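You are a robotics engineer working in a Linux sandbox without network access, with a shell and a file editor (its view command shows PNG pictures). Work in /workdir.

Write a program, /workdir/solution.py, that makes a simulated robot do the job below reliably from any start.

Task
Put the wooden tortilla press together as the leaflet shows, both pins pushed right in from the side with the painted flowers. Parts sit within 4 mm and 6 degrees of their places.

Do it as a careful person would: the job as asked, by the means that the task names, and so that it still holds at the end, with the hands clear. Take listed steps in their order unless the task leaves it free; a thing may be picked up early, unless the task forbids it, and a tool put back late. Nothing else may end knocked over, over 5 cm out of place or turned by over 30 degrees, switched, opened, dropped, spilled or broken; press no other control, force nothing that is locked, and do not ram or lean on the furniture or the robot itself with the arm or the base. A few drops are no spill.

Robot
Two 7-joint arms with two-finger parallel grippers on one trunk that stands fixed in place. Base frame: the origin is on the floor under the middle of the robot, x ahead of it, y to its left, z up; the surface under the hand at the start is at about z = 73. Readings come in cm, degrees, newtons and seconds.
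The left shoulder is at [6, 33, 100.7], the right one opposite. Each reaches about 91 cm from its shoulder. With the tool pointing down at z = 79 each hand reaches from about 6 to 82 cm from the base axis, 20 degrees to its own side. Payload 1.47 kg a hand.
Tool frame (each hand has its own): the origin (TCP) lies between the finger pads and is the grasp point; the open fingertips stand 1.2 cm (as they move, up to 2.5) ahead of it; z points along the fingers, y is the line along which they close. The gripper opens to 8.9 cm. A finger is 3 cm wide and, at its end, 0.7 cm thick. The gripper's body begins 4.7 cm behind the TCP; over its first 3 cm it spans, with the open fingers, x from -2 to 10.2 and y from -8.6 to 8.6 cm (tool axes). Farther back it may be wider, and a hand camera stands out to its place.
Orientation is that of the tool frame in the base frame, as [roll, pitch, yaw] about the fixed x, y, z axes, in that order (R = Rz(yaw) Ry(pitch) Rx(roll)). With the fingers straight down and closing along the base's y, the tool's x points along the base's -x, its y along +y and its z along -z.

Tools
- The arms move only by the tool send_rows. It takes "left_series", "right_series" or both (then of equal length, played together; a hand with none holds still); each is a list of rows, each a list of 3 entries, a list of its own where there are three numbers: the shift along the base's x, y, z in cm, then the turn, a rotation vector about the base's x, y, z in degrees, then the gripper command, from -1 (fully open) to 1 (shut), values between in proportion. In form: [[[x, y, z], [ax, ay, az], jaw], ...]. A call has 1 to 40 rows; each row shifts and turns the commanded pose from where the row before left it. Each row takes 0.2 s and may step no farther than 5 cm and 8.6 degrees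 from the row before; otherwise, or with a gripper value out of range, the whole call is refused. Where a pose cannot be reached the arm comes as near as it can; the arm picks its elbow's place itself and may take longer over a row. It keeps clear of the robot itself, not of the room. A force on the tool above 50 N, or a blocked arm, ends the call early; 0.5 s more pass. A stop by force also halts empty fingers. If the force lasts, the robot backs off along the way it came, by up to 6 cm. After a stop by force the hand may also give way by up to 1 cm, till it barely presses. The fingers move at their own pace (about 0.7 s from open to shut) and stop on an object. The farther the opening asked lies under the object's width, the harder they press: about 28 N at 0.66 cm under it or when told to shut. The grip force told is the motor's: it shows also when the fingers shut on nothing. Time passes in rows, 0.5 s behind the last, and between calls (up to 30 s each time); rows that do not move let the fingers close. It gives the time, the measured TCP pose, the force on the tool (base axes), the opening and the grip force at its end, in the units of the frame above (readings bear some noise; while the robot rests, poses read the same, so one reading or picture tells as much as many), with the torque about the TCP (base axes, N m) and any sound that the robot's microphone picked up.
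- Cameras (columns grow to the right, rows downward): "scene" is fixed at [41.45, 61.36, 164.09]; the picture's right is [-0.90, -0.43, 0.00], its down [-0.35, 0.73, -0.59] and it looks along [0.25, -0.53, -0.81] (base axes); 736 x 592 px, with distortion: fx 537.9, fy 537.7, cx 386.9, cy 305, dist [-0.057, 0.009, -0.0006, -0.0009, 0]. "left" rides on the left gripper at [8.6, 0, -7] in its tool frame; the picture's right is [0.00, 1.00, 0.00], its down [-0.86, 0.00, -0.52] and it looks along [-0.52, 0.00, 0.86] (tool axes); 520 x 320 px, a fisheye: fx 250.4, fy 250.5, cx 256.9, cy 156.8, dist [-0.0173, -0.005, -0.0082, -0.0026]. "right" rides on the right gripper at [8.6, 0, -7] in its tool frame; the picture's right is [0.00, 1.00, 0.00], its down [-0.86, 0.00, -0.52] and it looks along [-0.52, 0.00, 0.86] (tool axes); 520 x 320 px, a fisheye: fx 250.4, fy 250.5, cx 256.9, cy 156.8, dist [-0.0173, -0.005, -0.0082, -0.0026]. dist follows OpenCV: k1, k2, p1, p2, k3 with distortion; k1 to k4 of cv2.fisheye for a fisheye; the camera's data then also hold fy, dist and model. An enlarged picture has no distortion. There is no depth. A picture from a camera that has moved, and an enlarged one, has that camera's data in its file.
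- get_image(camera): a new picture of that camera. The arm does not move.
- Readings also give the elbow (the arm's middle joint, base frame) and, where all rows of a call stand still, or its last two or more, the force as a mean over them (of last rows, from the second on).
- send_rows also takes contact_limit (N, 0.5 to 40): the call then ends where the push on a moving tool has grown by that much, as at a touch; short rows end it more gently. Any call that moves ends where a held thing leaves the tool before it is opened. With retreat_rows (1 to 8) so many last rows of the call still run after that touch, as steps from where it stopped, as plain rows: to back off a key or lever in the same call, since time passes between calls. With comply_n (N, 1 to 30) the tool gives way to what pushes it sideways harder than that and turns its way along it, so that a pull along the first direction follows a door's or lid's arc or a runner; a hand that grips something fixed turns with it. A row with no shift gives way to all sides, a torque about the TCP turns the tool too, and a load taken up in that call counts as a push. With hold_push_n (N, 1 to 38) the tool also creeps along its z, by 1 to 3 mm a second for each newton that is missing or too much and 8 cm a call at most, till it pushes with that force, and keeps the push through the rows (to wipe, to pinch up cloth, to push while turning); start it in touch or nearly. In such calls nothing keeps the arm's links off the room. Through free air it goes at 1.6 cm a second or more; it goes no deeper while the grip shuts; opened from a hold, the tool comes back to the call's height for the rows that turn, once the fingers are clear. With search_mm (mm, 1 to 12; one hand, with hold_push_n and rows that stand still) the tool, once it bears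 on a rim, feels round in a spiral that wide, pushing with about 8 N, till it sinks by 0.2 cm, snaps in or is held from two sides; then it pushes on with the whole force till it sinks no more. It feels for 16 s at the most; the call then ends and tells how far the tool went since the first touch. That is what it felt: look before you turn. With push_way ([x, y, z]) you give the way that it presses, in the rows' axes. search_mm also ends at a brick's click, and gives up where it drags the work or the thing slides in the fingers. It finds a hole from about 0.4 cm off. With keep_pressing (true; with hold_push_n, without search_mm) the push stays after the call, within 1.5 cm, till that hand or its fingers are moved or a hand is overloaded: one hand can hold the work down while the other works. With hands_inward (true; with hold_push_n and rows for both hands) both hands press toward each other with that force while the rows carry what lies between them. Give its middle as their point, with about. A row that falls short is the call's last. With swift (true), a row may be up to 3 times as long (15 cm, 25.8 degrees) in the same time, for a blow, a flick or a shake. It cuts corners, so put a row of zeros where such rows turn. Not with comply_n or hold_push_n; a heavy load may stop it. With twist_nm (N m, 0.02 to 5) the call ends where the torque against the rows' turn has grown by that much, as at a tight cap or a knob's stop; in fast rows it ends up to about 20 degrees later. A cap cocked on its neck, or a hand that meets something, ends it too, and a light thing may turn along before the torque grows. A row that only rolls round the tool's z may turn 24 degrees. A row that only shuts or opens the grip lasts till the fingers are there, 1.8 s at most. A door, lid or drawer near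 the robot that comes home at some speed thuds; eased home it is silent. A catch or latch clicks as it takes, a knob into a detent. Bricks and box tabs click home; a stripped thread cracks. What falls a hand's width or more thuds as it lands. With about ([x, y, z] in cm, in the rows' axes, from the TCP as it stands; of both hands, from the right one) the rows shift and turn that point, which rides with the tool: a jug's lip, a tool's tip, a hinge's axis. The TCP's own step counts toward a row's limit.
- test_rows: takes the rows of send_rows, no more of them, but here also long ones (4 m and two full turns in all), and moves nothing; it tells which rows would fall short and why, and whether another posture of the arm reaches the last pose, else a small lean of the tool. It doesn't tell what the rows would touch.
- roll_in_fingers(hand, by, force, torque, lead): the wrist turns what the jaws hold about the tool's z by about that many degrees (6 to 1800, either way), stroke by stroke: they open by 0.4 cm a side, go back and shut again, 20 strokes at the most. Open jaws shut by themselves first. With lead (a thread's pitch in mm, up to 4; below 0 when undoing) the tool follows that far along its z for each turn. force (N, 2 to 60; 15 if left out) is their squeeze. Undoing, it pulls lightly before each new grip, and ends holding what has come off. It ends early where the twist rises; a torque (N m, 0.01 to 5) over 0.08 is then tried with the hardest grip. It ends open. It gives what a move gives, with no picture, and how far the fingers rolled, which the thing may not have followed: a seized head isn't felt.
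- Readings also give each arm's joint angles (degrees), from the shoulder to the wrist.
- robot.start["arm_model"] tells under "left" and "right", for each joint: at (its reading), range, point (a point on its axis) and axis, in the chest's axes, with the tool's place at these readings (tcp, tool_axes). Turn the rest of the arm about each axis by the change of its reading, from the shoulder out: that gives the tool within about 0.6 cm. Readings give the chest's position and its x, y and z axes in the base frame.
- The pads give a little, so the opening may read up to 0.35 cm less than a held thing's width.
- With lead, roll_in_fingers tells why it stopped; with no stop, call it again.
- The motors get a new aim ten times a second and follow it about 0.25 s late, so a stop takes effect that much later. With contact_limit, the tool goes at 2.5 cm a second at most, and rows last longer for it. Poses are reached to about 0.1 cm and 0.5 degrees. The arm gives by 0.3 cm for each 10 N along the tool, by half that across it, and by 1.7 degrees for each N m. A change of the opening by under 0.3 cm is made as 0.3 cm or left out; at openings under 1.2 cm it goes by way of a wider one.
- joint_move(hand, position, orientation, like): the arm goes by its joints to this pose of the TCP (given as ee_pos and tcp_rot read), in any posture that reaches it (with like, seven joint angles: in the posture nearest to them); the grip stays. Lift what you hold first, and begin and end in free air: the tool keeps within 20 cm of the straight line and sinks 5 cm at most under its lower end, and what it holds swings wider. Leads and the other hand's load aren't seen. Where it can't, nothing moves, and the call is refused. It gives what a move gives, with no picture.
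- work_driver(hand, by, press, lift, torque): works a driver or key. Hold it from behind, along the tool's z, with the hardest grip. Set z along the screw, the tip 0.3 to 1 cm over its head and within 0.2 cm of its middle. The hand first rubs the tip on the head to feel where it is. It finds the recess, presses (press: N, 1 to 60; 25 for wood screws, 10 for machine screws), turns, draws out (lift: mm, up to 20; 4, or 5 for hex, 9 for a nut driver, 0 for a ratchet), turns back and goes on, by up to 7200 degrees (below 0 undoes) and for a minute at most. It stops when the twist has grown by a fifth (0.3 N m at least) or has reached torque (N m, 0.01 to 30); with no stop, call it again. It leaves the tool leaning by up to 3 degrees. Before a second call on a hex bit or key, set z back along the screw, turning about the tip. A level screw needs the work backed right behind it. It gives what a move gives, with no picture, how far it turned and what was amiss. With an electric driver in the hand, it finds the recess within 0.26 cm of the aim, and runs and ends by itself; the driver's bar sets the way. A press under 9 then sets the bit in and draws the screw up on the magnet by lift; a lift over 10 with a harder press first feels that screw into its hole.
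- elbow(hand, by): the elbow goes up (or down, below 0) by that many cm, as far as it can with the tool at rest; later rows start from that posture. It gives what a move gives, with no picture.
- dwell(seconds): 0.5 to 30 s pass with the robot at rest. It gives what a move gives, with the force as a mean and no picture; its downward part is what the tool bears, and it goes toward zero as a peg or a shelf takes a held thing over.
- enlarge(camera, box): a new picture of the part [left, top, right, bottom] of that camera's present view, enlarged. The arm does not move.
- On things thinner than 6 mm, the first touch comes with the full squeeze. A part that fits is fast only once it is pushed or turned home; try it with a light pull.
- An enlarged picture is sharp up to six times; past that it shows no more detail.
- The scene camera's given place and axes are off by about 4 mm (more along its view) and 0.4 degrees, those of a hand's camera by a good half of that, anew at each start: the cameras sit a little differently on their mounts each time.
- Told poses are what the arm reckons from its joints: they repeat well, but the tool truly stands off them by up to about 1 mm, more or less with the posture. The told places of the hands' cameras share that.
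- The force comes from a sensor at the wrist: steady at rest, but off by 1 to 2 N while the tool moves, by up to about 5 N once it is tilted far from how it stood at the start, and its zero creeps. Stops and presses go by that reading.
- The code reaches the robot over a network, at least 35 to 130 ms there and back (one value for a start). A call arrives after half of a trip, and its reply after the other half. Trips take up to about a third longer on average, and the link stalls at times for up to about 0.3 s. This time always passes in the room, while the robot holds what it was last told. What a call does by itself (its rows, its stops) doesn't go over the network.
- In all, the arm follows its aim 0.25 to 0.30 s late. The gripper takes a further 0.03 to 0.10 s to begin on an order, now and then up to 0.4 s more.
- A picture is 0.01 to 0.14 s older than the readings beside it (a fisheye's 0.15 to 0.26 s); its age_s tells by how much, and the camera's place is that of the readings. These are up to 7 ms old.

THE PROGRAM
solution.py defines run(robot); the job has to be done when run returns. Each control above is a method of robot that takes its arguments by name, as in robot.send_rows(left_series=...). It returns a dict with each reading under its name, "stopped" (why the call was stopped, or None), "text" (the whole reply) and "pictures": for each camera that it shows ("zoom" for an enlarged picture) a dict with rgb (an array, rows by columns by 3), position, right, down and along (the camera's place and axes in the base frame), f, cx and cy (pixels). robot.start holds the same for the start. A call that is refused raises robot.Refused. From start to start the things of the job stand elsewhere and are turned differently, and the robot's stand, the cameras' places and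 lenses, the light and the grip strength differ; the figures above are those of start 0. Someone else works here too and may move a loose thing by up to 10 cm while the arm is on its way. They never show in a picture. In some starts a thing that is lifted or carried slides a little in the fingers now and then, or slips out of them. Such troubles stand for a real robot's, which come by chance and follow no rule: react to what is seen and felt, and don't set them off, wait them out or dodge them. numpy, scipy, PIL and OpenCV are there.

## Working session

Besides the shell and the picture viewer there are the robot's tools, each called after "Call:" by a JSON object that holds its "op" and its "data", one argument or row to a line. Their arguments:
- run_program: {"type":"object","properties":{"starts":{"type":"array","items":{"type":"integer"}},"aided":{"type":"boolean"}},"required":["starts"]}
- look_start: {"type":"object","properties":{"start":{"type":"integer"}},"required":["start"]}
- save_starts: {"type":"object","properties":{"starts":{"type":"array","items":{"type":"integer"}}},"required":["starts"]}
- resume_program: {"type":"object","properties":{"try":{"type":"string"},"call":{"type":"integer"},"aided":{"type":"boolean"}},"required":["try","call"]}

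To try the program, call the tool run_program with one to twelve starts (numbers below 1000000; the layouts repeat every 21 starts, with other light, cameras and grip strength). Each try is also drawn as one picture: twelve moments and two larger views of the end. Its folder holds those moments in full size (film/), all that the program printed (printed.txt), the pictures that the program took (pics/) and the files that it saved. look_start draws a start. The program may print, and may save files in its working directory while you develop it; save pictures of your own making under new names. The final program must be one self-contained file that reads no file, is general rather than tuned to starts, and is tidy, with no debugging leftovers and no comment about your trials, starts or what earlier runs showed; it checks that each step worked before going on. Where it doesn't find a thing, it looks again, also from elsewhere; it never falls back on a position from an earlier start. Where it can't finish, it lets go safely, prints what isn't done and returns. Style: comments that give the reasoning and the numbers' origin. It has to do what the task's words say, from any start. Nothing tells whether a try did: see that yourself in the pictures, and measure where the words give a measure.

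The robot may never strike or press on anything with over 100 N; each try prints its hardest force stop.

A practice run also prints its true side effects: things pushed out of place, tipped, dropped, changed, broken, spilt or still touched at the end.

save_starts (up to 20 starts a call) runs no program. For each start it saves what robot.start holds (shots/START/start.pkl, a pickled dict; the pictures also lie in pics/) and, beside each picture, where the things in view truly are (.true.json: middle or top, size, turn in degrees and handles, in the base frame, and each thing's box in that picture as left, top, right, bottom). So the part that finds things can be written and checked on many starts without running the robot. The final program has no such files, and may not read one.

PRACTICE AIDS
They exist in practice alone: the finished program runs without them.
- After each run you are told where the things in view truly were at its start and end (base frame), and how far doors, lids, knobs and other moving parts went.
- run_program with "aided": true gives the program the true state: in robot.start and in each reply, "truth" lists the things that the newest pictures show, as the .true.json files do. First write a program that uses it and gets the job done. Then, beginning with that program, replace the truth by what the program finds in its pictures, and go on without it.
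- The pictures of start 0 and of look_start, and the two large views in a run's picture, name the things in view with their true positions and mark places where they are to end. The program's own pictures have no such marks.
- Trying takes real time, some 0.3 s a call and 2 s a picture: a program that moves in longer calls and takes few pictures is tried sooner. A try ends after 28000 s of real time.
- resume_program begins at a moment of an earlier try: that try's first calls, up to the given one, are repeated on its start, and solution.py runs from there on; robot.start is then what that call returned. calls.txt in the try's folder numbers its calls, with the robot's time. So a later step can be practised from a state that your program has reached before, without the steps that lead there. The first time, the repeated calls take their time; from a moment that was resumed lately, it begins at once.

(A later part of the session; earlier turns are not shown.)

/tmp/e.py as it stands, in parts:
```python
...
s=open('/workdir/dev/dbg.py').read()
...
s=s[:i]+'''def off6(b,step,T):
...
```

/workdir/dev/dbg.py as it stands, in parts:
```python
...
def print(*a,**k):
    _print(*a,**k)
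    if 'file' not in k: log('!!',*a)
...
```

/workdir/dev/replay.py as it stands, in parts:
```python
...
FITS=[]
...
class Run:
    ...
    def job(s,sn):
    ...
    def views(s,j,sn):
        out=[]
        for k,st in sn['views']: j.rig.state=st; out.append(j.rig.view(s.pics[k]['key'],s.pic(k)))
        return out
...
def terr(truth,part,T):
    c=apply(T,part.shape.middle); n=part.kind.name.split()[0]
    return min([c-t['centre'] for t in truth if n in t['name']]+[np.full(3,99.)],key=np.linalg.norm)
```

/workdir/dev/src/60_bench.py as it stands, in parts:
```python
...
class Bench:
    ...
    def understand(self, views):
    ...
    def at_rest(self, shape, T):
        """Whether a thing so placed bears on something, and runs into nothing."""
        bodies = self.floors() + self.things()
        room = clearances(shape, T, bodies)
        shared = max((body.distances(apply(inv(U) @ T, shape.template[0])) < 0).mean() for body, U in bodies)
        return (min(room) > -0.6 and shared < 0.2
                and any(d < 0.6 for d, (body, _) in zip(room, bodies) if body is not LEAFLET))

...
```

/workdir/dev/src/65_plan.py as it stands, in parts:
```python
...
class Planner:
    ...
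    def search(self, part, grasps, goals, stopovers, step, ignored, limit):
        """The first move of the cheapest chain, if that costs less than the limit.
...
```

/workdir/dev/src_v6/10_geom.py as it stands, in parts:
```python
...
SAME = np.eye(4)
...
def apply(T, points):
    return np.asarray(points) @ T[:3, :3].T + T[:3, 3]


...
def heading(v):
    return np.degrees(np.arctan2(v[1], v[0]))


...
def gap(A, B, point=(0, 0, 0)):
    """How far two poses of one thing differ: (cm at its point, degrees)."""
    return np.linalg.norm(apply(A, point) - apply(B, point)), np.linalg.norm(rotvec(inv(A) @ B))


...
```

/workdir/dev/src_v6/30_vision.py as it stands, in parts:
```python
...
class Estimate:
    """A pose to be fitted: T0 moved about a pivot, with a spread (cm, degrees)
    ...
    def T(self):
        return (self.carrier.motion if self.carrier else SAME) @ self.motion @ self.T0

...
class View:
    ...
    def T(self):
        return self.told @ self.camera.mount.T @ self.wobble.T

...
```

```bash
cd /workdir; grep -v "^   #" runs/022_start4/log.txt | grep -v "meas d\|mounts\|picked" | sed -n '/DROP plate/,$p' | cut -c1-200 | head -60; echo; grep -v "^   #" runs/022_start6/log.txt | grep -v "meas d\|mounts\|picked" | sed -n '/DROP lever/,$p' | cut -c1-250 | head -30
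```

```text
== DELIBERATE DROP plate [67.6   0.73 92.97]
!! Trying again: the plate has slipped out.
  confirm d026_conf.jpg sh:LOST sh:LOST pl:LOST pi:0.87/42 ta:0.91/180 ta:0.94/142 le:0.89/427 pi:0.75/59
== survey 4 base [65.76 -5.21 77.3 ] -90.2 d027_surv.jpg
   short post LOST
   short post LOST
   plate LOST
   pin [ 54.08 -32.21  75.62] tilt 0 sup 0.87 err [-0.02  0.09  0.02]
   tall post [ 71.8  -24.24  79.  ] tilt 0 sup 0.91 err [-0.   -0.04  0.  ]
   tall post [ 63.31 -35.05  79.  ] tilt 0 sup 0.94 err [-0.09 -0.05  0.  ]
   lever [46.96 -7.53 75.19] tilt 180 sup 0.89 err [ 0.06 -0.03 -0.01]
   pin [ 54.12 -25.27  75.62] tilt 0 sup 0.75 err [0.02 0.03 0.02]
  confirm d028_conf.jpg sh:LOST sh:LOST pl:LOST pi:0.92/33 ta:0.92/149 ta:0.96/111 le:0.89/349 pi:0.84/36
== survey 5 base [65.74 -5.2  77.3 ] -90.1 d029_surv.jpg
   short post LOST
   short post LOST
   plate LOST
   pin [ 54.08 -32.21  75.62] tilt 0 sup 0.92 err [-0.02  0.09  0.02]
   tall post [ 71.8  -24.24  79.  ] tilt 0 sup 0.92 err [-0.   -0.04  0.  ]
   tall post [ 63.31 -35.05  79.  ] tilt 0 sup 0.96 err [-0.09 -0.05  0.  ]
   lever [46.96 -7.53 75.19] tilt 180 sup 0.89 err [ 0.06 -0.03 -0.01]
   pin [ 54.12 -25.27  75.62] tilt 0 sup 0.84 err [0.02 0.03 0.02]
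  confirm d030_conf.jpg sh:LOST sh:LOST pl:LOST pi:0.92/33 ta:0.91/136 ta:0.94/119 le:0.91/348 pi:0.88/30
== survey 6 base [65.73 -5.21 77.3 ] -90.2 d031_surv.jpg
   short post LOST
   short post LOST
   plate LOST
   pin [ 54.08 -32.21  75.62] tilt 0 sup 0.92 err [-0.02  0.09  0.02]
   tall post [ 71.8  -24.24  79.  ] tilt 0 sup 0.91 err [-0.   -0.04  0.  ]
   tall post [ 63.31 -35.05  79.  ] tilt 0 sup 0.94 err [-0.09 -0.05  0.  ]
   lever [46.96 -7.53 75.19] tilt 180 sup 0.91 err [ 0.06 -0.03 -0.01]
   pin [ 54.12 -25.27  75.62] tilt 0 sup 0.88 err [0.02 0.03 0.02]
  confirm d032_conf.jpg sh:LOST sh:LOST pl:LOST pi:0.92/33 ta:0.90/174 ta:0.96/111 le:0.86/390 pi:0.85/46
== survey 7 base [65.75 -5.2  77.3 ] -90.2 d033_surv.jpg
   short post LOST
   short post LOST
   plate LOST
   pin [ 54.08 -32.21  75.62] tilt 0 sup 0.92 err [-0.02  0.09  0.02]
   tall post [ 71.8  -24.24  79.  ] tilt 0 sup 0.90 err [-0.   -0.04  0.  ]
   tall post [ 63.31 -35.05  79.  ] tilt 0 sup 0.96 err [-0.09 -0.05  0.  ]
   lever [46.96 -7.53 75.19] tilt 180 sup 0.86 err [ 0.06 -0.03 -0.01]
   pin [ 54.12 -25.27  75.62] tilt 0 sup 0.85 err [0.02 0.03 0.02]
  confirm d034_conf.jpg sh:LOST sh:LOST pl:LOST pi:0.90/39 ta:0.91/135 ta:0.91/109 le:0.91/359 pi:0.85/36
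== survey 8 base [65.74 -5.21 77.3 ] -90.2 d035_surv.jpg
   short post LOST
   short post LOST
   plate LOST
   pin [ 54.08 -32.21  75.62] tilt 0 sup 0.90 err [-0.02  0.09  0.02]
   tall post [ 71.8  -24.24  79.  ] tilt 0 sup 0.91 err [-0.   -0.04  0.  ]
   tall post [ 63.31 -35.05  79.  ] tilt 0 sup 0.91 err [-0.09 -0.05  0.  ]
   lever [46.96 -7.53 75.19] tilt 180 sup 0.91 err [ 0.06 -0.03 -0.01]
   pin [ 54.12 -25.27  75.62] tilt 0 sup 0.85 err [0.02 0.03 0.02]
!! Not done: far short post, near short post, plate, plate's pin, far tall post, near tall post, lever, lever's pin.
cpu 260.236226044

== DELIBERATE DROP lever [60.5  -6.57 92.73]
!! Trying again: the lever has slipped out.
  confirm d059_conf.jpg sh:0.83/53 sh:0.73/56 pl:0.69/695 pi:0.74/52 ta:0.94/102 ta:0.92/96 le:LOST pi:0.64/50
== survey 5 base [65.7  -0.26 77.42] -90.0 d060_surv.jpg
   lever [51.21  1.03 75.51] tilt 90 sup 0.40 err [ 0.01 -0.07  0.11]
   pin [ 52.9  -18.58  74.89] tilt 5 sup 0.64 err [ 0.1   0.02 -0.41]
== lever: lever right cost 1.7 w2.6 from [ 49.5  -12.29  75.51] to [27.94  0.1  75.78] stopover tilt 0
  confirm d061_conf.jpg le:0.90/56 pi:0.00/0
  close [ 49.47 -12.03  75.51] up [ 0.  1. -0.] sup 0.98 moved [-0.25  0.    0.07  0.    0.08  0.  ] err [-0.04  0.19  0.11]
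  load d062_load.jpg sup 0.95/63 [ 0.12  0.05  0.05 -0.15 -0.01  0.13] err [-0.02  0.11  0.15]
  load d063_load.jpg sup 0.92/53 [ 0.08  0.06  0.05 -0.   -0.19  0.1 ] err [-0.07  0.16  0.05]
   test_rows: right hand would fall short: row 1, 2, 3, 4, 5, 6, 7 (row 1: the arm would meet the other arm; short by 5.8 cm and 0.0 degrees; another posture of the arm reaches the last pose)
   test_rows: right hand would fall short: row 1, 2, 3, 4, 5, 6, 7, 8, 9, 10, 11, 12, 13, 14, 30, 31 (row 1: the arm would meet the other arm; short by 5.8 cm and 0.0 degrees; another posture of the arm reaches the last pose)
   test_rows: right hand would fall short: row 1, 2, 3, 4, 5, 6, 7, 8, 9 (row 1: the arm would meet the other arm; short by 2.6 cm and 0.0 degrees; another posture of the arm reaches the last pose)
   test_rows: right hand would fall short: row 1, 2, 3, 4, 5, 6, 7, 8, 9, 10, 11, 12, 13, 14, 15, 30, 31 (row 1: the arm would meet the other arm; short by 2.6 cm and 0.0 degrees; another posture of the arm reaches the last pose)
   test_rows: right hand would fall short: row 1, 2, 3, 4, 5, 6, 7, 8, 9, 10 (row 1: the arm would meet the other arm; short by 2.6 cm and 0.0 degrees; another posture of the arm reaches the last pose)
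   test_rows: right hand would fall short: row 1, 2, 3, 4, 5, 6, 7, 8, 9, 10, 11, 12, 13, 14, 15, 30, 31 (row 1: the arm would meet the other arm; short by 8.8 cm and 0.0 degrees; another posture of the arm reaches the last pose)
!! Trying again: the right arm finds no way.
   test_rows: right hand would fall short: row 1, 2, 3, 4, 5, 6, 7 (row 1: the arm would meet the other arm; short by 5.8 cm and 0.0 degrees; another posture of the arm reaches the last pose)
   test_rows: right hand would fall short: row 1, 2, 3, 4, 5, 6, 7, 8, 9, 10, 11, 12, 13, 14, 30, 31 (row 1: the arm would meet the other arm; short by 5.8 cm and 0.0 degrees; another posture of the arm reaches the last pose)
   test_rows: right hand would fall short: row 1, 2, 3, 4, 5, 6, 7, 8, 9 (row 1: the arm would meet the other arm; short by 2.6 cm and 0.0 degrees; another posture of the arm reaches the last pose)
   test_rows: right hand would fall short: row 1, 2, 3, 4, 5, 6, 7, 8, 9, 10, 11, 12, 13, 14, 15, 30, 31 (row 1: the arm would meet the other arm; short by 2.6 cm and 0.0 degrees; another posture of the arm reaches the last pose)
   test_rows: right hand would fall short: row 1, 2, 3, 4, 5, 6, 7, 8, 9, 10 (row 1: the arm would meet the other arm; short by 2.6 cm and 0.0 degrees; another posture of the arm reaches the last pose)
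   test_rows: right hand would fall short: row 1, 2, 3, 4, 5, 6, 7, 8, 9, 10, 11, 12, 13, 14, 15, 30, 31 (row 1: the arm would meet the other arm; short by 8.8 cm and 0.0 degrees; another posture of the arm reaches the last pose)
!! Trying again: the right arm finds no way.
   test_rows: right hand would fall short: row 1, 2, 3, 4, 5, 6, 7 (row 1: the arm would meet the other arm; short by 5.8 cm and 0.0 degrees; another posture of the arm reaches the last pose)
   test_rows: right hand would fall short: row 1, 2, 3, 4, 5, 6, 7, 8, 9, 10, 11, 12, 13, 14, 30, 31 (row 1: the arm would meet the other arm; short by 5.8 cm and 0.0 degrees; another posture of the arm reaches the last pose)
   test_rows: right hand would fall short: row 1, 2, 3, 4, 5, 6, 7, 8, 9 (row 1: the arm would meet the other arm; short by 2.6 cm and 0.0 degrees; another posture of the arm reaches the last pose)
   test_rows: right hand would fall short: row 1, 2, 3, 4, 5, 6, 7, 8, 9, 10, 11, 12, 13, 14, 15, 30, 31 (row 1: the arm would meet the other arm; short by 2.6 cm and 0.0 degrees; another posture of the arm reaches the last pose)
   test_rows: right hand would fall short: row 1, 2, 3, 4, 5, 6, 7, 8, 9, 10 (row 1: the arm would meet the other arm; short by 2.6 cm and 0.0 degrees; another posture of the arm reaches the last pose)
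```

```bash
cd /workdir && grep -n "" runs/022_start6/log.txt | sed -n '/load d063/,/test_rows/p' | cut -c1-330; ls runs/022_start4/film runs/022_start6/film; python3 - <<'EOF'
import cv2,glob,numpy as np
a=cv2.imread('/workdir/runs/022_start4/d027_surv.jpg'); 
fs=sorted(glob.glob('/workdir/runs/022_start6/film/*')); b=cv2.imread(fs[-1]); print(fs[-3:],a.shape,b.shape)
b=cv2.resize(b,(int(b.shape[1]*a.shape[0]/b.shape[0]),a.shape[0]))
cv2.imwrite('/tmp/a.png',np.hstack([a,b]))
EOF
```

```text
414:  load d063_load.jpg sup 0.92/53 [ 0.08  0.06  0.05 -0.   -0.19  0.1 ] err [-0.07  0.16  0.05]
415:   #591 t937 send_rows r n2 {} at [31.29  9.77 79.86] F [ 0.2  0.8 -1.5] M [-0.06  0.08 -0.1 ] w 2.59 J [  69   34   12  108  -57   75 -125]  
416:   #592 t941 send_rows r n19 {'contact_limit': 4} at [31.32  9.89 76.62] F [ 0.2  0.7 -0.5] M [ 0.01  0.02 -0.09] w 2.59 J [  69   39   11  107  -59   73 -123] STOP stopped in row 16 (right hand): the force on the tool changed by as much as was asked; the commanded pose now lies on the row's line, as far along as the tool go
417:   #593 t942 send_rows r n1 {} at [31.27  9.86 76.67] F [1.  0.9 1.3] M [-0.05  0.08 -0.14] w 3.92 J [  69   38   11  107  -59   73 -123]  
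418:   #594 t944 send_rows r n6 {} at [26.53 12.57 80.88] F [ 1.1  0.8 -0.4] M [-0.08  0.08 -0.16] w 3.96 J [  73   36   14  103  -54   81 -125]  
419:   test_rows: right hand would fall short: row 1, 2, 3, 4, 5, 6, 7 (row 1: the arm would meet the other arm; short by 5.8 cm and 0.0 degrees; another posture of the arm reaches the last pose)
runs/022_start4/film:
00_0s.png
01_46s.png
02_110s.png
03_158s.png
04_221s.png
05_316s.png
06_400s.png
07_577s.png
08_643s.png
09_739s.png
10_886s.png
11_937s.png

runs/022_start6/film:
00_0s.png
01_54s.png
02_109s.png
03_179s.png
04_243s.png
05_343s.png
06_445s.png
07_584s.png
08_658s.png
09_767s.png
10_894s.png
11_976s.png
['/workdir/runs/022_start6/film/09_767s.png', '/workdir/runs/022_start6/film/10_894s.png', '/workdir/runs/022_start6/film/11_976s.png'] (592, 736, 3) (400, 640, 3)
```

View /tmp/a.png

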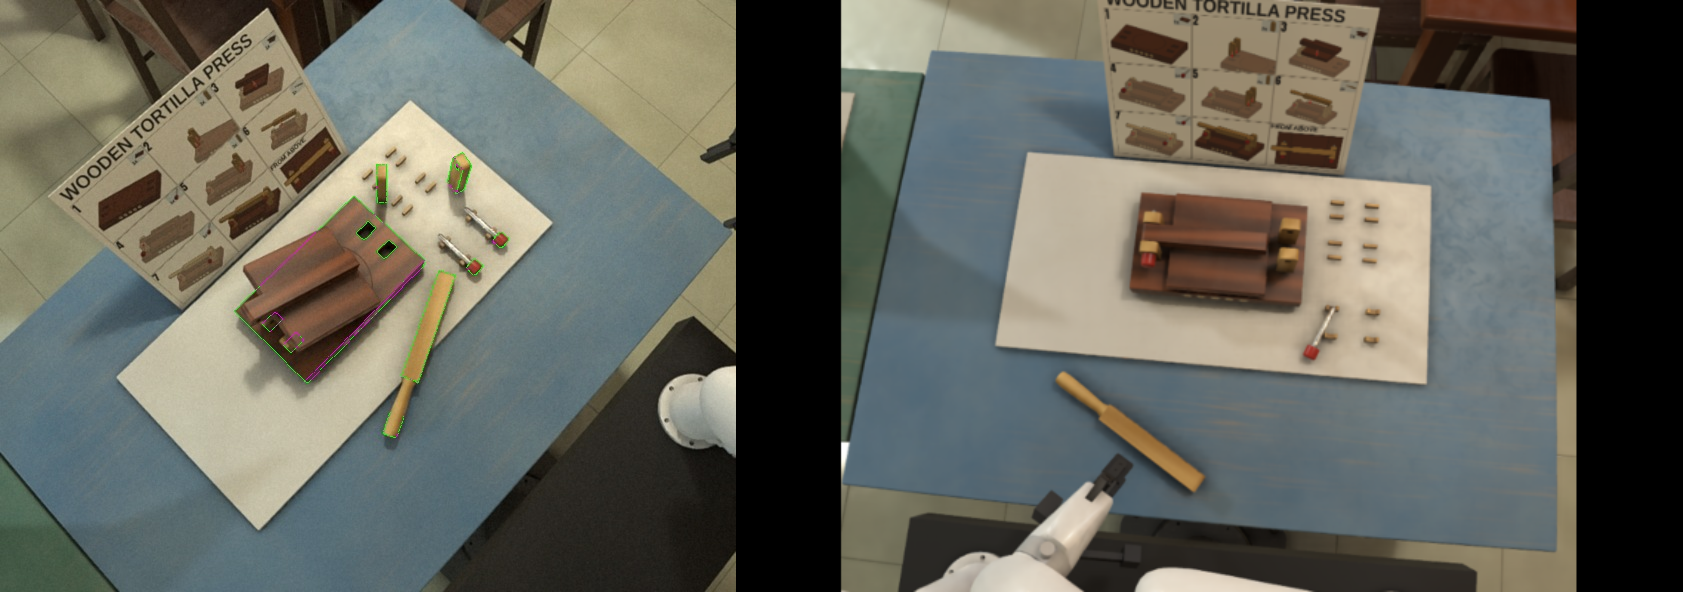

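```bash
cd /workdir && cat > dev/es.py <<'EOF'
# es.py RUN k [k...] : replays surveys (1-based), prints what is found; -v lists the fits
exec(open('/workdir/dev/replay.py').read())
R=Run(sys.argv[1]); S=[s for s in R.snaps if s['kind']=='survey']; verbose='-v' in sys.argv
def last_fit(p): return next((e for _,ts in FITS[::-1] for e in ts if e.shape is p.shape and gap(e.T,p.T,p.shape.middle)[0]<.7),Estimate(SAME,0,0))
if verbose:
    _fits=fits
    def fits(views,shape,poses,*a,**k):
        r=_fits(views,shape,poses,*a,**k)
        for e in r[:5]: print('    fit r%.0f'%shape.radius,apply(e.T,shape.middle),'up',e.T[2,:3],'yaw %.0f sup %.2f seen %.0f'%(heading(e.T[:3,0]),e.support,e.seen),b.site is not None and b.at_rest(shape,e.T))
        print('    --',len(poses)); return r
for k in [int(a) for a in sys.argv[2:] if a!='-v'] or range(2,len(S)+1):
    sn=S[k-1]; j,_=R.job(sn); b=j.bench; V=R.views(j,sn); t0=time.time(); was=[p.T for p in b.parts]
    b.understand(V); o=f'{sys.argv[1]} survey {k} {time.time()-t0:.0f}s:'
    for p,w in zip(b.parts,was):
        if p.T is None: o+=f' {p.kind.name} LOST;'
        elif w is None or gap(w,p.T)[0]>.3: o+=f" {p.kind.name} {apply(p.T,p.shape.middle).round(1)} up{p.T[2,:3]} sup {last_fit(p).support:.2f} err{terr(sn['truth'],p,p.T).round(1)}{' IN' if p.step else ''};"
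    print(o,flush=True)
EOF
export OMP_NUM_THREADS=1 OPENBLAS_NUM_THREADS=1; for s in 0 2 6; do python3 dev/sumry.py runs/022_start$s; grep "^   [a-z].*tilt\|  close" runs/022_start$s/log.txt | grep -v "tilt 0 \|tilt 180 \|up \[ *-\?0\. *-\?0\. *-\?1\.\]" | cut -c1-170; done
```

```text
##### runs/022_start0
== survey 1  | m0 sup 1.00 b1.00 F0 c0  
far short p sh l  1.9 w1.8 f 20 | m0 sup 1.00 b1.00 F1 c0  
== DELIBERAT | m0 sup 1.00 b1.00 F3 c0   !! Trying again: the short post has slipped out.
== survey 2  | m0 sup 1.00 b1.00 F0 c0  
far short p sh l  4.2 w1.8 f 50 | m4 sup 0.88 b0.66 F4 c0   off0.14/0.8
near short  sh r  5.6 w1.8 s 30 | m0 sup 1.00 b1.00 F3 c1  
near short  sh l  0.3 w1.8 f 10 | m3 sup 0.85 b0.65 F5 c0   off0.05/0.7
plate       pl l  3.8 w3.0 s 10 | m0 sup 1.00 b1.00 F5 c1  
plate       pl l  0.8 w3.0 f  5 | m3 sup 0.69 b0.50 F5 c0   off0.06/0.3
plate's pin pi l  0.9 w2.3 f 15 | m0 sup 1.00 b1.00 F1 c0  
== DELIBERAT | m0 sup 1.00 b1.00 F3 c0   !! Trying again: the pin has slipped out.
== survey 3  | m0 sup 1.00 b1.00 F0 c0  
plate's pin pi l  1.7 w2.3 f 10 | m4 sup 0.83 b0.56 F1 c1   off0.02/1.7
far tall po ta r  1.7 w3.0 f 10 | m4 sup 0.85 b0.59 F2 c0   off0.07/0.1
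near tall p ta r  1.7 w3.0 f 20 | m5 sup 0.77 b0.54 F2 c0   off0.13/0.7
lever       le r  2.7 w3.0 f 22 | m4 sup 0.74 b0.59 F3 c0   off0.03/179.9
lever's pin pi r  1.3 w2.3 f  5 | m0 sup 1.00 b1.00 F3 c0  
== DELIBERAT | m0 sup 1.00 b1.00 F4 c0   !! Trying again: the pin has slipped out.
== survey 4  | m0 sup 1.00 b1.00 F0 c0  
lever's pin pi l  1.7 w2.3 f 11 | m5 sup 0.73 b0.56 F2 c0   off0.06/0.6
   lever [47.78 11.13 75.05] tilt 175 sup 0.90 err [-0.22 -0.17  0.05]
   short post [66.75 -1.65 78.74] tilt 90 sup 0.48 err [-0.05 -0.15 -0.06]
   lever [47.78 11.13 75.05] tilt 175 sup 0.85 err [-0.22 -0.17  0.05]
  close [66.07  0.44 78.74] up [-1. -0.  0.] sup 0.91 moved [-0.    0.12  0.05  0.11 -0.   -0.  ] err [-0.19 -0.14 -0.06]
  close [85.3 38.3 77.2] up [0.01 0.01 1.  ] sup 0.54 moved [-0.07  0.07 -0.06  0.39 -0.84 -0.03] err [-0.12  0.03  0.03]
   lever [47.78 11.13 75.05] tilt 175 sup 0.85 err [-0.12 -0.07  0.05]
   pin [59.51 -5.07 74.74] tilt 5 sup 0.76 err [ 0.01 -0.07 -0.06]
  close [58.09 -7.43 74.97] up [ 0.   -0.08  1.  ] sup 0.68 moved [-0.15  0.15  0.01 -0.   -0.05  0.67] err [-0.09  0.15 -0.06]
  close [56.17  0.53 75.66] up [ 0.06 -0.08 -1.  ] sup 0.93 moved [ 0.1  -0.27  0.09  0.33  0.32  0.06] err [ 0.18  0.02 -0.09]
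   pin [57.15 -2.37 74.74] tilt 4 sup 0.91 err [-0.05  0.03 -0.06]
  close [54.23 -2.26 74.97] up [-0.   -0.08  1.  ] sup 0.78 moved [-0.09 -0.02 -0.   -0.    0.12 -1.54] err [-0.07  0.04 -0.06]
##### runs/022_start2
== survey 1  | m0 sup 1.00 b1.00 F0 c0  
far short p sh l  1.5 w1.8 f 30 | m4 sup 0.88 b0.48 F2 c0   off0.06/0.8
near short  sh r  3.1 w1.8 s 10 | m0 sup 1.00 b1.00 F1 c1  
near short  sh l  0.3 w1.8 f 10 | m3 sup 0.90 b0.52 F4 c0   off0.03/0.2
plate       pl l  0.2 w3.0 f  0 | m0 sup 1.00 b1.00 F6 c0  
== DELIBERAT | m0 sup 1.00 b1.00 F2 c0   !! Trying again: the plate has slipped out.
== survey 2  | m0 sup 1.00 b1.00 F0 c0  
plate       pl l  1.2 w3.0 f 19 | m3 sup 0.66 b0.49 F6 c0   off0.03/0.2
plate's pin pi l  0.9 w2.3 f 10 | m0 sup 1.00 b1.00 F1 c0  
== DELIBERAT | m0 sup 1.00 b1.00 F2 c0   !! Trying again: the pin has slipped out.
== survey 3  | m0 sup 1.00 b1.00 F0 c0  
plate's pin pi l  1.2 w2.3 f 10 | m0 sup 1.00 b1.00 F1 c0  
== DELIBERAT | m0 sup 1.00 b1.00 F2 c0   !! Trying again: the pin has slipped out.
== survey 4  | m0 sup 1.00 b1.00 F0 c0  
plate's pin pi l  2.0 w2.3 f  0 | m4 sup 0.71 b0.56 F1 c1   off0.07/0.8
far tall po ta r  0.9 w1.8 f 10 | m0 sup 1.00 b1.00 F1 c0  
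== DELIBERAT | m0 sup 1.00 b1.00 F2 c0   !! Trying again: the tall post has slipped out.
== survey 5  | m0 sup 1.00 b1.00 F0 c0  
far tall po ta r  3.1 w3.0 f 20 | m3 sup 0.94 b0.67 F4 c0   off0.07/0.2
near tall p ta r  4.9 w1.8 f 50 | m3 sup 0.93 b0.55 F3 c0   off0.07/0.3
lever       le l  0.7 w3.0 f  0 | m0 sup 1.00 b1.00 F2 c0  
== DELIBERAT | m0 sup 1.00 b1.00 F2 c0   !! Trying again: the lever has slipped out.
== survey 6  | m0 sup 1.00 b1.00 F0 c0  
lever       le l  0.6 w3.0 f  0 | m3 sup 0.71 b0.69 F4 c0   off0.08/179.3
lever's pin pi r  5.0 w2.3 s  1 | m0 sup 1.00 b1.00 F1 c1  
lever's pin pi l  1.7 w2.3 f 15 | m5 sup 0.69 b0.50 F4 c0   off0.12/1.1
   plate [50.98 24.32 78.12] tilt 16 sup 0.75 err [0.08 0.02 0.02]
  close [54.28 32.62 79.59] up [-0.06  0.26  0.96] sup 0.33 moved [-0.05 -0.08 -0.09 -0.01 -0.26 -0.03] err [ 0.04  0.09 -0.05]
   pin [56.21 -2.25 77.32] tilt 31 sup 0.79 err [ 0.11 -0.15  0.02]
   pin [56.21 -2.25 77.32] tilt 31 sup 0.78 err [ 0.11 -0.15  0.02]
   pin [52.35 20.2  74.78] tilt 4 sup 0.86 err [ 0.15  0.1  -0.02]
  close [49.52 20.18 75.01] up [ 0.   -0.08  1.  ] sup 0.62 moved [ 0.02  0.07  0.01 -0.   -0.08  0.96] err [ 0.22  0.12 -0.02]
   pin [56.21 -2.25 77.32] tilt 31 sup 0.77 err [ 0.11 -0.15  0.02]
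   tall post [ 64.02 -10.02  75.38] tilt 90 sup 0.42 err [ 0.02 -0.12 -0.02]
  close [ 63.73 -13.3   75.38] up [-1.  0. -0.] sup 0.99 moved [ 0.   -0.03 -0.2  -0.06  0.   -0.  ] err [-0.    0.09 -0.02]
   pin [56.21 -2.25 77.32] tilt 31 sup 0.76 err [ 0.11 -0.25  0.02]
  close [53.91 -2.4  75.58] up [0.   0.51 0.86] sup 0.82 moved [-0.11  0.04 -0.3  -0.48  2.07  2.7 ] err [ 0.28  0.02 -0.24]
  close [37.68 10.08 74.11] up [ 0.   -0.08  1.  ] sup 0.83 moved [ 0.28 -0.01 -0.   -0.   -0.05  0.6 ] err [-0.02  0.05 -0.02]
##### runs/022_start6
== survey 1  | m0 sup 1.00 b1.00 F0 c0  
far short p sh l  1.4 w1.8 f 20 | m0 sup 1.00 b1.00 F1 c0  
== DELIBERAT | m0 sup 1.00 b1.00 F1 c0   !! Trying again: the short post has slipped out.
== survey 2  | m0 sup 1.00 b1.00 F0 c0  
far short p sh r  2.4 w3.0 f 20 | m5 sup 0.94 b0.85 F3 c0   off0.05/0.3
near short  sh l  7.3 w3.0 s 40 | m0 sup 1.00 b1.00 F1 c1  
near short  sh l  0.3 w1.8 f 10 | m3 sup 0.88 b0.56 F3 c0   off0.01/0.7
plate       pl l  0.2 w3.0 f  0 | m3 sup 0.70 b0.46 F5 c0   off0.13/0.3
plate's pin pi r  1.3 w2.3 f  0 | m0 sup 1.00 b1.00 F1 c0  
== DELIBERAT | m0 sup 1.00 b1.00 F1 c0   !! Trying again: the pin has slipped out.
== survey 3  | m0 sup 1.00 b1.00 F0 c0  
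plate's pin pi r  1.8 w2.3 f  0 | m4 sup 0.70 b0.57 F3 c0   off0.07/11.8
far tall po ta r  0.1 w1.8 f 10 | m0 sup 1.00 b1.00 F1 c0  
== DELIBERAT | m0 sup 1.00 b1.00 F1 c0   !! Trying again: the tall post has slipped out.
== survey 4  | m0 sup 1.00 b1.00 F0 c0  
far tall po ta r  1.4 w1.8 f 20 | m3 sup 0.91 b0.68 F3 c0   off0.09/0.6
near tall p ta r 12.2 w3.0 s 29 | m0 sup 1.00 b1.00 F1 c1  
near tall p ta r  7.3 w3.0 s 40 | m0 sup 1.00 b1.00 F1 c1  
near tall p ta r  0.3 w1.8 f 10 | m3 sup 0.92 b0.67 F4 c0   off0.05/0.3
lever       le r  0.5 w3.0 f  0 | m0 sup 1.00 b1.00 F2 c0  
== DELIBERAT | m0 sup 1.00 b1.00 F1 c0   !! Trying again: the lever has slipped out.
== survey 5  | m0 sup 1.00 b1.00 F0 c0  
lever       le r  1.7 w2.6 s  0 | m0 sup 1.00 b1.00 F2 c1   !! Trying again: the right arm finds no way. !! Trying again: the right arm finds no way. !! Trying again: the right arm finds no way. !! Trying again: the right arm finds no way. !! Trying again: the right arm finds no way. !! Trying again: the right arm finds no way. !! Trying again: the right arm finds no way. !! Trying again: the right arm finds no way. !! Trying again: the right arm finds no way. !! Trying again: the right arm finds no way. !! Trying again: the right arm finds no way. !! Trying again: the right arm finds no way. !! Trying again: the right arm finds no way. !! Trying again: the right arm finds no way. !! Trying again: the right arm finds no way. !! Trying again: the right arm finds no way. !! Trying again: the right arm finds no way. !! Trying again: the right arm finds no way. !! Trying again: the right arm finds no way. !! Trying again: the right arm finds no way. !! Trying again: the right arm finds no way. !! Trying again: the right arm finds no way. !! Trying again: the right arm finds no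 way. !! Trying again: the right arm finds no way. !! Trying again: the right arm finds no way. !! Trying again: the right arm finds no way. !! Trying again: the right arm finds no way. !! Trying again: the right arm finds no way. !! Trying again: the right arm finds no way. !! Trying again: the right arm finds no way. !! Trying again: the right arm finds no way. !! Trying again: the right arm finds no way. !! Trying again: the right arm finds no way. !! Trying again: the right arm finds no way. !! Not done: lever, lever's pin.
   short post [ 63.47 -10.79  78.3 ] tilt 90 sup 0.57 err [-0.03  0.01  0.1 ]
  close [ 61.39 -11.48  78.29] up [0. 1. 0.] sup 0.88 moved [ 0.1  -0.01  0.04 -0.    0.3  -0.  ] err [-0.05 -0.09  0.09]
   pin [ 52.9  -18.58  74.89] tilt 5 sup 0.92 err [ 0.    0.02 -0.41]
   tall post [ 65.67 -29.03  75.54] tilt 90 sup 0.55 err [-0.03 -0.03  0.14]
   pin [ 52.9  -18.58  74.89] tilt 5 sup 0.91 err [ 0.    0.02 -0.41]
  close [ 67.23 -32.08  75.51] up [ 0.44  0.9  -0.  ] sup 0.90 moved [-0.03 -0.03 -0.08  0.25 -0.15  0.96] err [-0.08  0.03  0.11]
  close [31.08 11.8  74.  ] up [ 0.  1. -0.] sup 0.97 moved [-0.08 -0.    0.08  0.    0.42  0.  ] err [-0.12  0.03  0.1 ]
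   lever [51.21  1.03 75.51] tilt 90 sup 0.40 err [ 0.01 -0.07  0.11]
   pin [ 52.9  -18.58  74.89] tilt 5 sup 0.64 err [ 0.1   0.02 -0.41]
  close [ 49.47 -12.03  75.51] up [ 0.  1. -0.] sup 0.98 moved [-0.25  0.    0.07  0.    0.08  0.  ] err [-0.04  0.19  0.11]
```

```bash
cd /workdir && export OMP_NUM_THREADS=1 OPENBLAS_NUM_THREADS=1; timeout 500 python3 dev/es.py 022_start4 4 -v | cut -c1-200 | head -50
```

```text
    fit r17 [65.75 -5.21 75.6 ] up [ 0.   -0.01  1.  ] yaw -90 sup 0.63 seen 830 False
    -- 1
    fit r4 [68.27  6.11 78.53] up [-0. -0.  1.] yaw -90 sup 0.13 seen 100 False
    fit r4 [68.27  6.11 78.55] up [-0.  0.  1.] yaw -90 sup 0.13 seen 100 False
    fit r4 [68.28  6.11 78.59] up [-0.    0.01  1.  ] yaw -90 sup 0.13 seen 100 False
    -- 3
    fit r4 [63.16  6.14 78.62] up [-0.01  0.03  1.  ] yaw -89 sup 0.19 seen 88 False
    fit r4 [63.16  6.14 78.65] up [-0.01  0.03  1.  ] yaw -89 sup 0.19 seen 86 False
    fit r4 [63.12  6.12 79.84] up [-0.02  0.04  1.  ] yaw -89 sup 0.13 seen 95 False
    -- 3
    fit r13 [65.79 -3.   80.75] up [-0.02 -0.02  1.  ] yaw -90 sup 0.24 seen 706 False
    fit r13 [66.05 -3.03 81.17] up [-0.    0.04  1.  ] yaw -92 sup 0.23 seen 701 False
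    fit r13 [65.56 -2.75 79.84] up [0.04 0.05 1.  ] yaw -91 sup 0.22 seen 648 True
    -- 3
    fit r13 [68.26 -3.5  83.42] up [-0.04  0.03  1.  ] yaw 43 sup 0.17 seen 598 False
    fit r13 [64.45  0.01 83.94] up [ 0.01 -0.07  1.  ] yaw -25 sup 0.17 seen 619 False
    fit r13 [65.4   1.49 83.54] up [-0.03  0.01  1.  ] yaw -21 sup 0.17 seen 625 False
    fit r13 [65.54  2.85 84.52] up [-0.11  0.01  0.99] yaw -42 sup 0.16 seen 610 False
    fit r13 [66.03  2.58 84.  ] up [-0.01  0.03  1.  ] yaw 0 sup 0.13 seen 597 False
    -- 5
    fit r13 [68.18 -3.55 83.27] up [-0.08  0.01  1.  ] yaw 41 sup 0.18 seen 605 False
    fit r13 [71.47 -0.3  83.35] up [ 0.02 -0.03  1.  ] yaw -138 sup 0.16 seen 599 False
    fit r13 [71.5  -3.56 83.06] up [0.05 0.03 1.  ] yaw 132 sup 0.15 seen 601 False
    fit r13 [68.36 -0.14 83.25] up [-0.04 -0.04  1.  ] yaw -48 sup 0.15 seen 608 False
    -- 4
    fit r13 [67.46  0.54 83.52] up [-0.02 -0.02  1.  ] yaw -110 sup 0.25 seen 630 False
    fit r13 [65.38 -3.87 83.85] up [-0.02 -0.    1.  ] yaw 67 sup 0.24 seen 628 False
    fit r13 [68.92 -2.2  83.51] up [0.01 0.04 1.  ] yaw 156 sup 0.20 seen 612 False
    fit r13 [64.44 -0.15 83.77] up [ 0.01 -0.07  1.  ] yaw -24 sup 0.17 seen 623 False
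    -- 4
    fit r13 [66.76 -1.62 83.44] up [0.1  0.03 0.99] yaw 73 sup 0.25 seen 624 False
    fit r13 [68.05  2.58 83.81] up [-0.14 -0.02  0.99] yaw -106 sup 0.24 seen 635 False
    fit r13 [69.75 -0.1  83.4 ] up [ 0.04 -0.06  1.  ] yaw 161 sup 0.19 seen 602 False
    fit r13 [65.53  1.46 83.28] up [-0.03  0.02  1.  ] yaw -20 sup 0.18 seen 631 False
    -- 4
    fit r13 [65.48 -0.9  84.1 ] up [0.02 0.11 0.99] yaw 48 sup 0.19 seen 609 False
    fit r13 [65.52  2.61 84.45] up [-0.12  0.02  0.99] yaw -42 sup 0.17 seen 609 False
    fit r13 [68.85  3.01 84.32] up [-0.03 -0.11  0.99] yaw -131 sup 0.16 seen 624 False
    fit r13 [68.88 -0.28 84.02] up [ 0.11 -0.03  0.99] yaw 139 sup 0.15 seen 602 False
    -- 4
    fit r13 [71.12 -5.83 81.81] up [0.02 0.72 0.7 ] yaw 72 sup 0.30 seen 446 False
    fit r13 [73.08 -0.09 82.07] up [-0.07 -0.72  0.7 ] yaw -109 sup 0.29 seen 421 False
    fit r13 [73.72  0.95 81.39] up [-0.01 -0.73  0.69] yaw -109 sup 0.27 seen 436 False
    fit r13 [70.41 -6.26 82.61] up [0.03 0.7  0.71] yaw 70 sup 0.27 seen 444 False
    fit r13 [70.26 -3.82 84.09] up [-0.05  0.66  0.75] yaw 70 sup 0.27 seen 426 True
    -- 12
    fit r13 [70.33 -3.8  84.09] up [-0.08  0.67  0.74] yaw 69 sup 0.26 seen 425 True
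    fit r13 [71.87  0.24 83.85] up [ 0.11 -0.67  0.74] yaw -112 sup 0.25 seen 429 True
    fit r13 [72.87 -1.95 81.94] up [ 0.66 -0.01  0.76] yaw 161 sup 0.25 seen 394 False
    fit r13 [69.51 -0.82 85.09] up [-0.65 -0.02  0.76] yaw -21 sup 0.25 seen 378 False
```

```bash
cd /workdir && for f in runs/01[4-9]_*/log.txt runs/02[01]_*/log.txt; do python3 - $f <<'EOF'
import sys,re
L=open(sys.argv[1]).read().split('\n'); cur=''; t0=None; p0=None
for l in L:
    if l.startswith('== ') and 'cost' in l: cur=l[3:40]; t0=None
    m=re.search(r'#(\d+) t(\d+) send_rows (\w) n(\d+) .* at \[(.*?)\].* w (\S+) J',l)
    if m:
        if t0 is None and m[4]=='1' and float(m[6])<3.2: t0=int(m[2]); p0=m[5]
        if 'left the tool' in l: print(sys.argv[1][5:-8],cur,'| dt',t0 and int(m[2])-t0,'n',m[4],re.search(r'in row \d+',l)[0],'from',p0,'at',m[5])
EOF
done
```

```text
017_start3 near short post: short post right cos | dt 11 n 40 in row 40 from  71.96 -35.16  80.89 at 63.81  7.61 93.22
017_start3 near short post: short post left cost | dt 3 n 16 in row 5 from  35.29 -12.53  80.09 at 42.42 -6.4  88.23
018_start0 plate: plate left cost 0.8 w3.0 from  | dt 1 n 4 in row 4 from 39.68 -6.8  77.83 at 39.57 -6.76 81.88
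020_start10 far tall post: tall post right cost 0 | dt 4 n 37 in row 5 from  71.31 -20.44  83.69 at  71.   -19.31  90.2 
020_start10 lever: lever right cost 1.0 w3.0 from | dt 7 n 39 in row 20 from 29.93 -4.18 75.79 at 47.57 -4.51 90.87
020_start11 near tall post: tall post right cost  | dt 11 n 40 in row 19 from  71.97 -22.4   90.73 at  68.55 -18.19  98.92
020_start14 near tall post: tall post right cost  | dt 8 n 4 in row 4 from  77.08 -17.65  90.61 at  77.26 -17.57  87.64
020_start15 far tall post: tall post right cost 0 | dt 3 n 40 in row 4 from  76.55 -45.94  83.74 at  76.18 -44.72  90.16
020_start19 plate: plate left cost 0.2 w3.0 from  | dt 1 n 4 in row 4 from 62.57 28.83 78.78 at 62.66 28.88 82.82
020_start19 plate: plate left cost 0.2 w3.0 from  | dt 2 n 4 in row 4 from 63.37 28.86 78.75 at 63.4  28.74 82.89
020_start19 plate: plate left cost 0.2 w3.0 from  | dt 2 n 4 in row 4 from 63.74 28.79 78.85 at 63.89 28.81 82.77
020_start7 plate: plate left cost 0.2 w3.0 from  | dt 6 n 16 in row 8 from 64.4  34.49 78.77 at 64.92 19.38 91.16
020_start7 far tall post: tall post right cost 0 | dt 3 n 19 in row 4 from  77.74 -29.08  83.72 at  76.12 -26.11  90.27
020_start7 far tall post: tall post right cost 2 | dt 4 n 40 in row 6 from  77.99 -10.1   83.66 at  77.09 -10.12  93.14
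021_start19 plate: plate left cost 0.2 w3.0 from  | dt 2 n 4 in row 4 from 61.92 28.92 78.7  at 62.05 29.03 82.71
021_start19 plate: plate left cost 0.2 w3.0 from  | dt 4 n 33 in row 4 from 62.09 28.99 78.76 at 62.23 28.68 91.13
021_start7 plate: plate left cost 0.2 w3.0 from  | dt 5 n 16 in row 6 from 64.42 34.55 78.67 at 64.66 25.54 91.08
021_start7 plate: plate left cost 0.2 w3.0 from  | dt 1 n 4 in row 4 from 64.79 32.64 78.71 at 64.88 32.82 82.8 
```

```bash
cd /workdir && python3 dev/sumry.py runs/01[7-9]_* runs/02[01]_* 2>/dev/null | awk '/#####/{r=$2} /[PS]\(/{print r, $0}' | cut -c1-150
```

```text
runs/017_start3 near short  sh l  0.3 w1.8 f 10 | m0 sup 1.00 b1.00 F1 c1 P(0.4,0.9,-8)  !! Trying again: the left arm stopped on its way: stopped in 
runs/017_start3 near short  sh l  0.3 w1.8 f 10 | m5 sup 0.72 b0.65 F6 c0 P(0.5,0.8,-7)S(0.5,0.5,-7) 
runs/017_start3 plate       pl l  0.7 w3.0 f  0 | m4 sup 0.70 b0.59 F6 c0 S(-0.1,0.2,3)S(-0.1,0.3,3)S(-0.0,0.3,3) 
runs/017_start3 plate's pin pi l  1.1 w2.3 f 15 | m6 sup 0.78 b0.54 F8 c0 S(0.0,0.2,-6) 
runs/017_start5 far short p sh r  2.2 w1.8 f 30 | m11 sup 0.81 b0.81 F4 c5 S(-0.4,0.3,1)S(-0.4,0.3,1)S(-0.4,0.3,1)S(-0.4,0.3,1)S(-0.4,0.3,1)S(-0.4,0.3
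runs/017_start5 plate's pin pi l  1.1 w2.3 f 10 | m6 sup 0.72 b0.53 F6 c1 S(0.0,0.3,-5) 
runs/017_start5 far tall po ta r  0.4 w1.8 f 10 | m9 sup 0.76 b0.65 F1 c4 P(0.5,0.8,-4)S(0.6,0.8,-5)S(0.6,0.7,-5)S(0.6,0.7,-5)S(0.6,0.8,-5)S(0.6,0.7,-
runs/017_start5 near tall p ta r  0.9 w1.8 f 20 | m4 sup 0.95 b0.48 F6 c0 P(0.3,0.4,-4) 
runs/017_start5 lever's pin pi l  1.4 w2.3 f 20 | m3 sup 0.68 b0.49 F2 c0 S(-0.5,-0.8,26)  !! Trying again: the lever's pin has shifted too far in the
runs/017_start5 lever's pin pi l  1.5 w2.3 f 20 | m2 sup 0.71 b0.53 F2 c0 S(-0.1,-0.3,6)  !! Trying again: the lever's pin has shifted too far in the 
runs/017_start5 lever's pin pi l  1.5 w2.3 f 20 | m2 sup 0.69 b0.51 F2 c0 S(-0.1,-0.3,5)  !! Trying again: the lever's pin has shifted too far in the 
runs/018_start0 near short  sh l  0.3 w1.8 f 10 | m5 sup 0.87 b0.64 F4 c0 S(-0.0,0.4,-0)S(-0.1,0.5,-0)S(-0.1,0.5,-0)S(-0.1,0.5,-0)  off0.05/0.6
runs/018_start17 near short  sh r  1.3 w1.8 f 20 | m4 sup 0.88 b0.77 F3 c0 P(0.1,0.6,-4)S(0.1,0.1,-3)  off0.04/0.3
runs/018_start17 plate       pl l  0.2 w3.0 f  0 | m4 sup 0.65 b0.47 F5 c0 S(-0.3,0.3,4)S(-0.3,0.4,4)  off0.04/0.2
runs/018_start17 plate's pin pi r  1.3 w2.3 f  0 | m0 sup 1.00 b1.00 F2 c0 P(-0.2,-0.3,13)  !! Trying again: the pin isn't to be seen in the fingers.
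runs/018_start17 plate's pin pi r  1.3 w2.3 f  0 | m4 sup 0.61 b0.53 F2 c0 P(-0.2,-0.3,11)  off0.05/11.9
runs/018_start17 near tall p ta r  1.3 w3.0 f 10 | m4 sup 0.66 b0.53 F4 c0 S(-0.5,0.2,-0)  off0.17/1.2
runs/018_start2 plate's pin pi l  0.9 w2.3 f 10 | m1 sup 0.47 b0.58 F2 c0 P(-0.2,-0.5,11)S(-0.2,-0.5,11)  !! Trying again: the plate's pin has shifted
runs/018_start8 plate's pin pi r  1.3 w2.3 f  0 | m0 sup 1.00 b1.00 F1 c0 P(-0.2,-0.7,22)  !! Trying again: the pin isn't to be seen in the fingers.
runs/019_start1 plate's pin pi l  0.9 w2.3 f 15 | m3 sup 0.66 b0.58 F1 c1 P(0.1,-0.2,4)S(-0.0,-0.1,4)S(-0.0,-0.1,4)  off0.03/1.5
runs/019_start3 plate       pl l  0.7 w3.0 f  0 | m3 sup 0.69 b0.62 F6 c0 S(-0.1,0.3,3)S(-0.1,0.3,3)  off0.03/0.3
runs/019_start4 far short p sh r  1.5 w1.8 f 20 | m5 sup 0.90 b0.80 F4 c0 P(0.8,-0.6,4)  off0.06/0.3
runs/019_start4 near short  sh r  1.3 w3.0 f 10 | m3 sup 0.91 b0.76 F4 c0 S(0.1,0.4,-0)  off0.05/0.3
runs/019_start4 plate       pl l  0.6 w3.0 f  5 | m4 sup 0.68 b0.53 F5 c0 S(0.1,0.5,3)S(0.1,0.5,3)  off0.04/0.2
runs/019_start4 far tall po ta r  0.1 w1.8 f 10 | m5 sup 0.63 b0.64 F7 c0 P(-0.4,0.2,-0)  off0.11/5.2 off0.13/5.3 off0.11/4.9 !! Trying again: the far
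runs/019_start4 far tall po ta r  0.1 w1.8 f  7 | m3 sup 0.69 b0.65 F5 c0 P(-0.3,1.6,-4)S(-0.1,0.1,-3)S(-0.0,-0.0,-3)  off0.04/2.5
runs/019_start4 near tall p ta r  0.3 w1.8 f 10 | m3 sup 0.90 b0.59 F4 c0 P(-0.4,1.7,-1)  off0.08/0.3
runs/019_start4 lever       le r  0.6 w3.0 f  0 | m3 sup 0.80 b0.70 F3 c0 S(-0.1,0.0,5)S(-0.2,-0.0,5)  off0.16/0.2
runs/020_start10 far short p sh r  2.3 w1.8 f 30 | m3 sup 0.90 b0.86 F2 c0 P(-0.4,0.1,-0)  off0.06/0.2
runs/020_start10 plate       pl l  0.2 w3.0 f  0 | m3 sup 0.69 b0.52 F6 c0 S(-0.0,0.4,4)S(-0.0,0.4,4)  off0.08/0.2
runs/020_start10 near tall p ta r  0.3 w1.8 f 10 | m5 sup 0.91 b0.71 F3 c0 P(0.4,-0.3,-2)S(-0.0,0.4,-2)  off0.05/0.2
runs/020_start12 near short  sh r  2.3 w3.0 f 20 | m3 sup 0.92 b0.82 F3 c0 P(-0.1,-0.0,4)  off0.06/0.6
runs/020_start14 near short  sh r  0.9 w1.8 f 20 | m3 sup 0.91 b0.80 F3 c0 P(-0.0,1.1,-3)  off0.06/0.2
runs/020_start14 plate       pl l  0.2 w3.0 f  0 | m5 sup 0.69 b0.54 F6 c0 S(0.0,0.1,3)S(-0.0,0.1,3)S(-0.1,0.2,3)S(-0.1,0.1,3)  off0.05/0.3
runs/020_start14 plate's pin pi r  1.3 w2.3 f  0 | m5 sup 0.77 b0.56 F3 c0 S(-0.2,-0.1,3)S(-0.1,-0.1,3)  off0.06/11.8
runs/020_start15 far tall po ta r  2.1 w3.0 f 20 | m5 sup 0.89 b0.61 F5 c0 P(0.7,1.4,-1)S(0.6,1.5,-1)S(0.6,1.5,-1)S(0.6,1.5,-1)S(0.6,1.5,-1)  off0.05/
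runs/020_start15 lever       le r  0.5 w3.0 f  0 | m3 sup 0.90 b0.65 F4 c0 S(-0.0,0.1,3)S(-0.1,0.1,3)  off0.08/0.2
runs/020_start7 near short  sh r  0.9 w1.8 f 20 | m3 sup 0.84 b0.76 F4 c0 P(0.5,-0.2,0)  off0.04/0.5
runs/020_start7 far tall po ta r  9.2 w1.8 s 35 | m0 sup 1.00 b1.00 F2 c1 P(0.3,0.8,-1) 
runs/021_start11 plate's pin pi r  1.7 w2.3 f  0 | m5 sup 0.74 b0.46 F1 c0 S(-0.1,0.1,3)S(-0.1,0.1,3)S(-0.2,0.1,3)S(-0.2,0.1,3)  off0.09/11.9
runs/021_start19 near tall p ta r  1.3 w3.0 f 10 | m5 sup 0.67 b0.51 F2 c0 S(-0.4,0.2,-0)S(-0.4,0.2,-1)S(-0.4,0.2,-0)  off0.06/0.8
runs/021_start19 lever       le l  1.7 w3.0 f 10 | m3 sup 0.70 b0.62 F3 c0 S(0.4,-0.0,1)S(0.4,-0.1,0)  off0.05/179.9
runs/021_start7 near tall p ta r  2.0 w3.0 f 20 | m3 sup 0.71 b0.55 F4 c0 S(-0.5,0.1,0)S(-0.5,0.1,-0)  off0.12/1.0
runs/021_start7 lever       le r  1.1 w3.0 f  0 | m3 sup 0.84 b0.59 F2 c0 S(-0.2,0.0,4)S(-0.2,0.0,5)  off0.07/179.8
```

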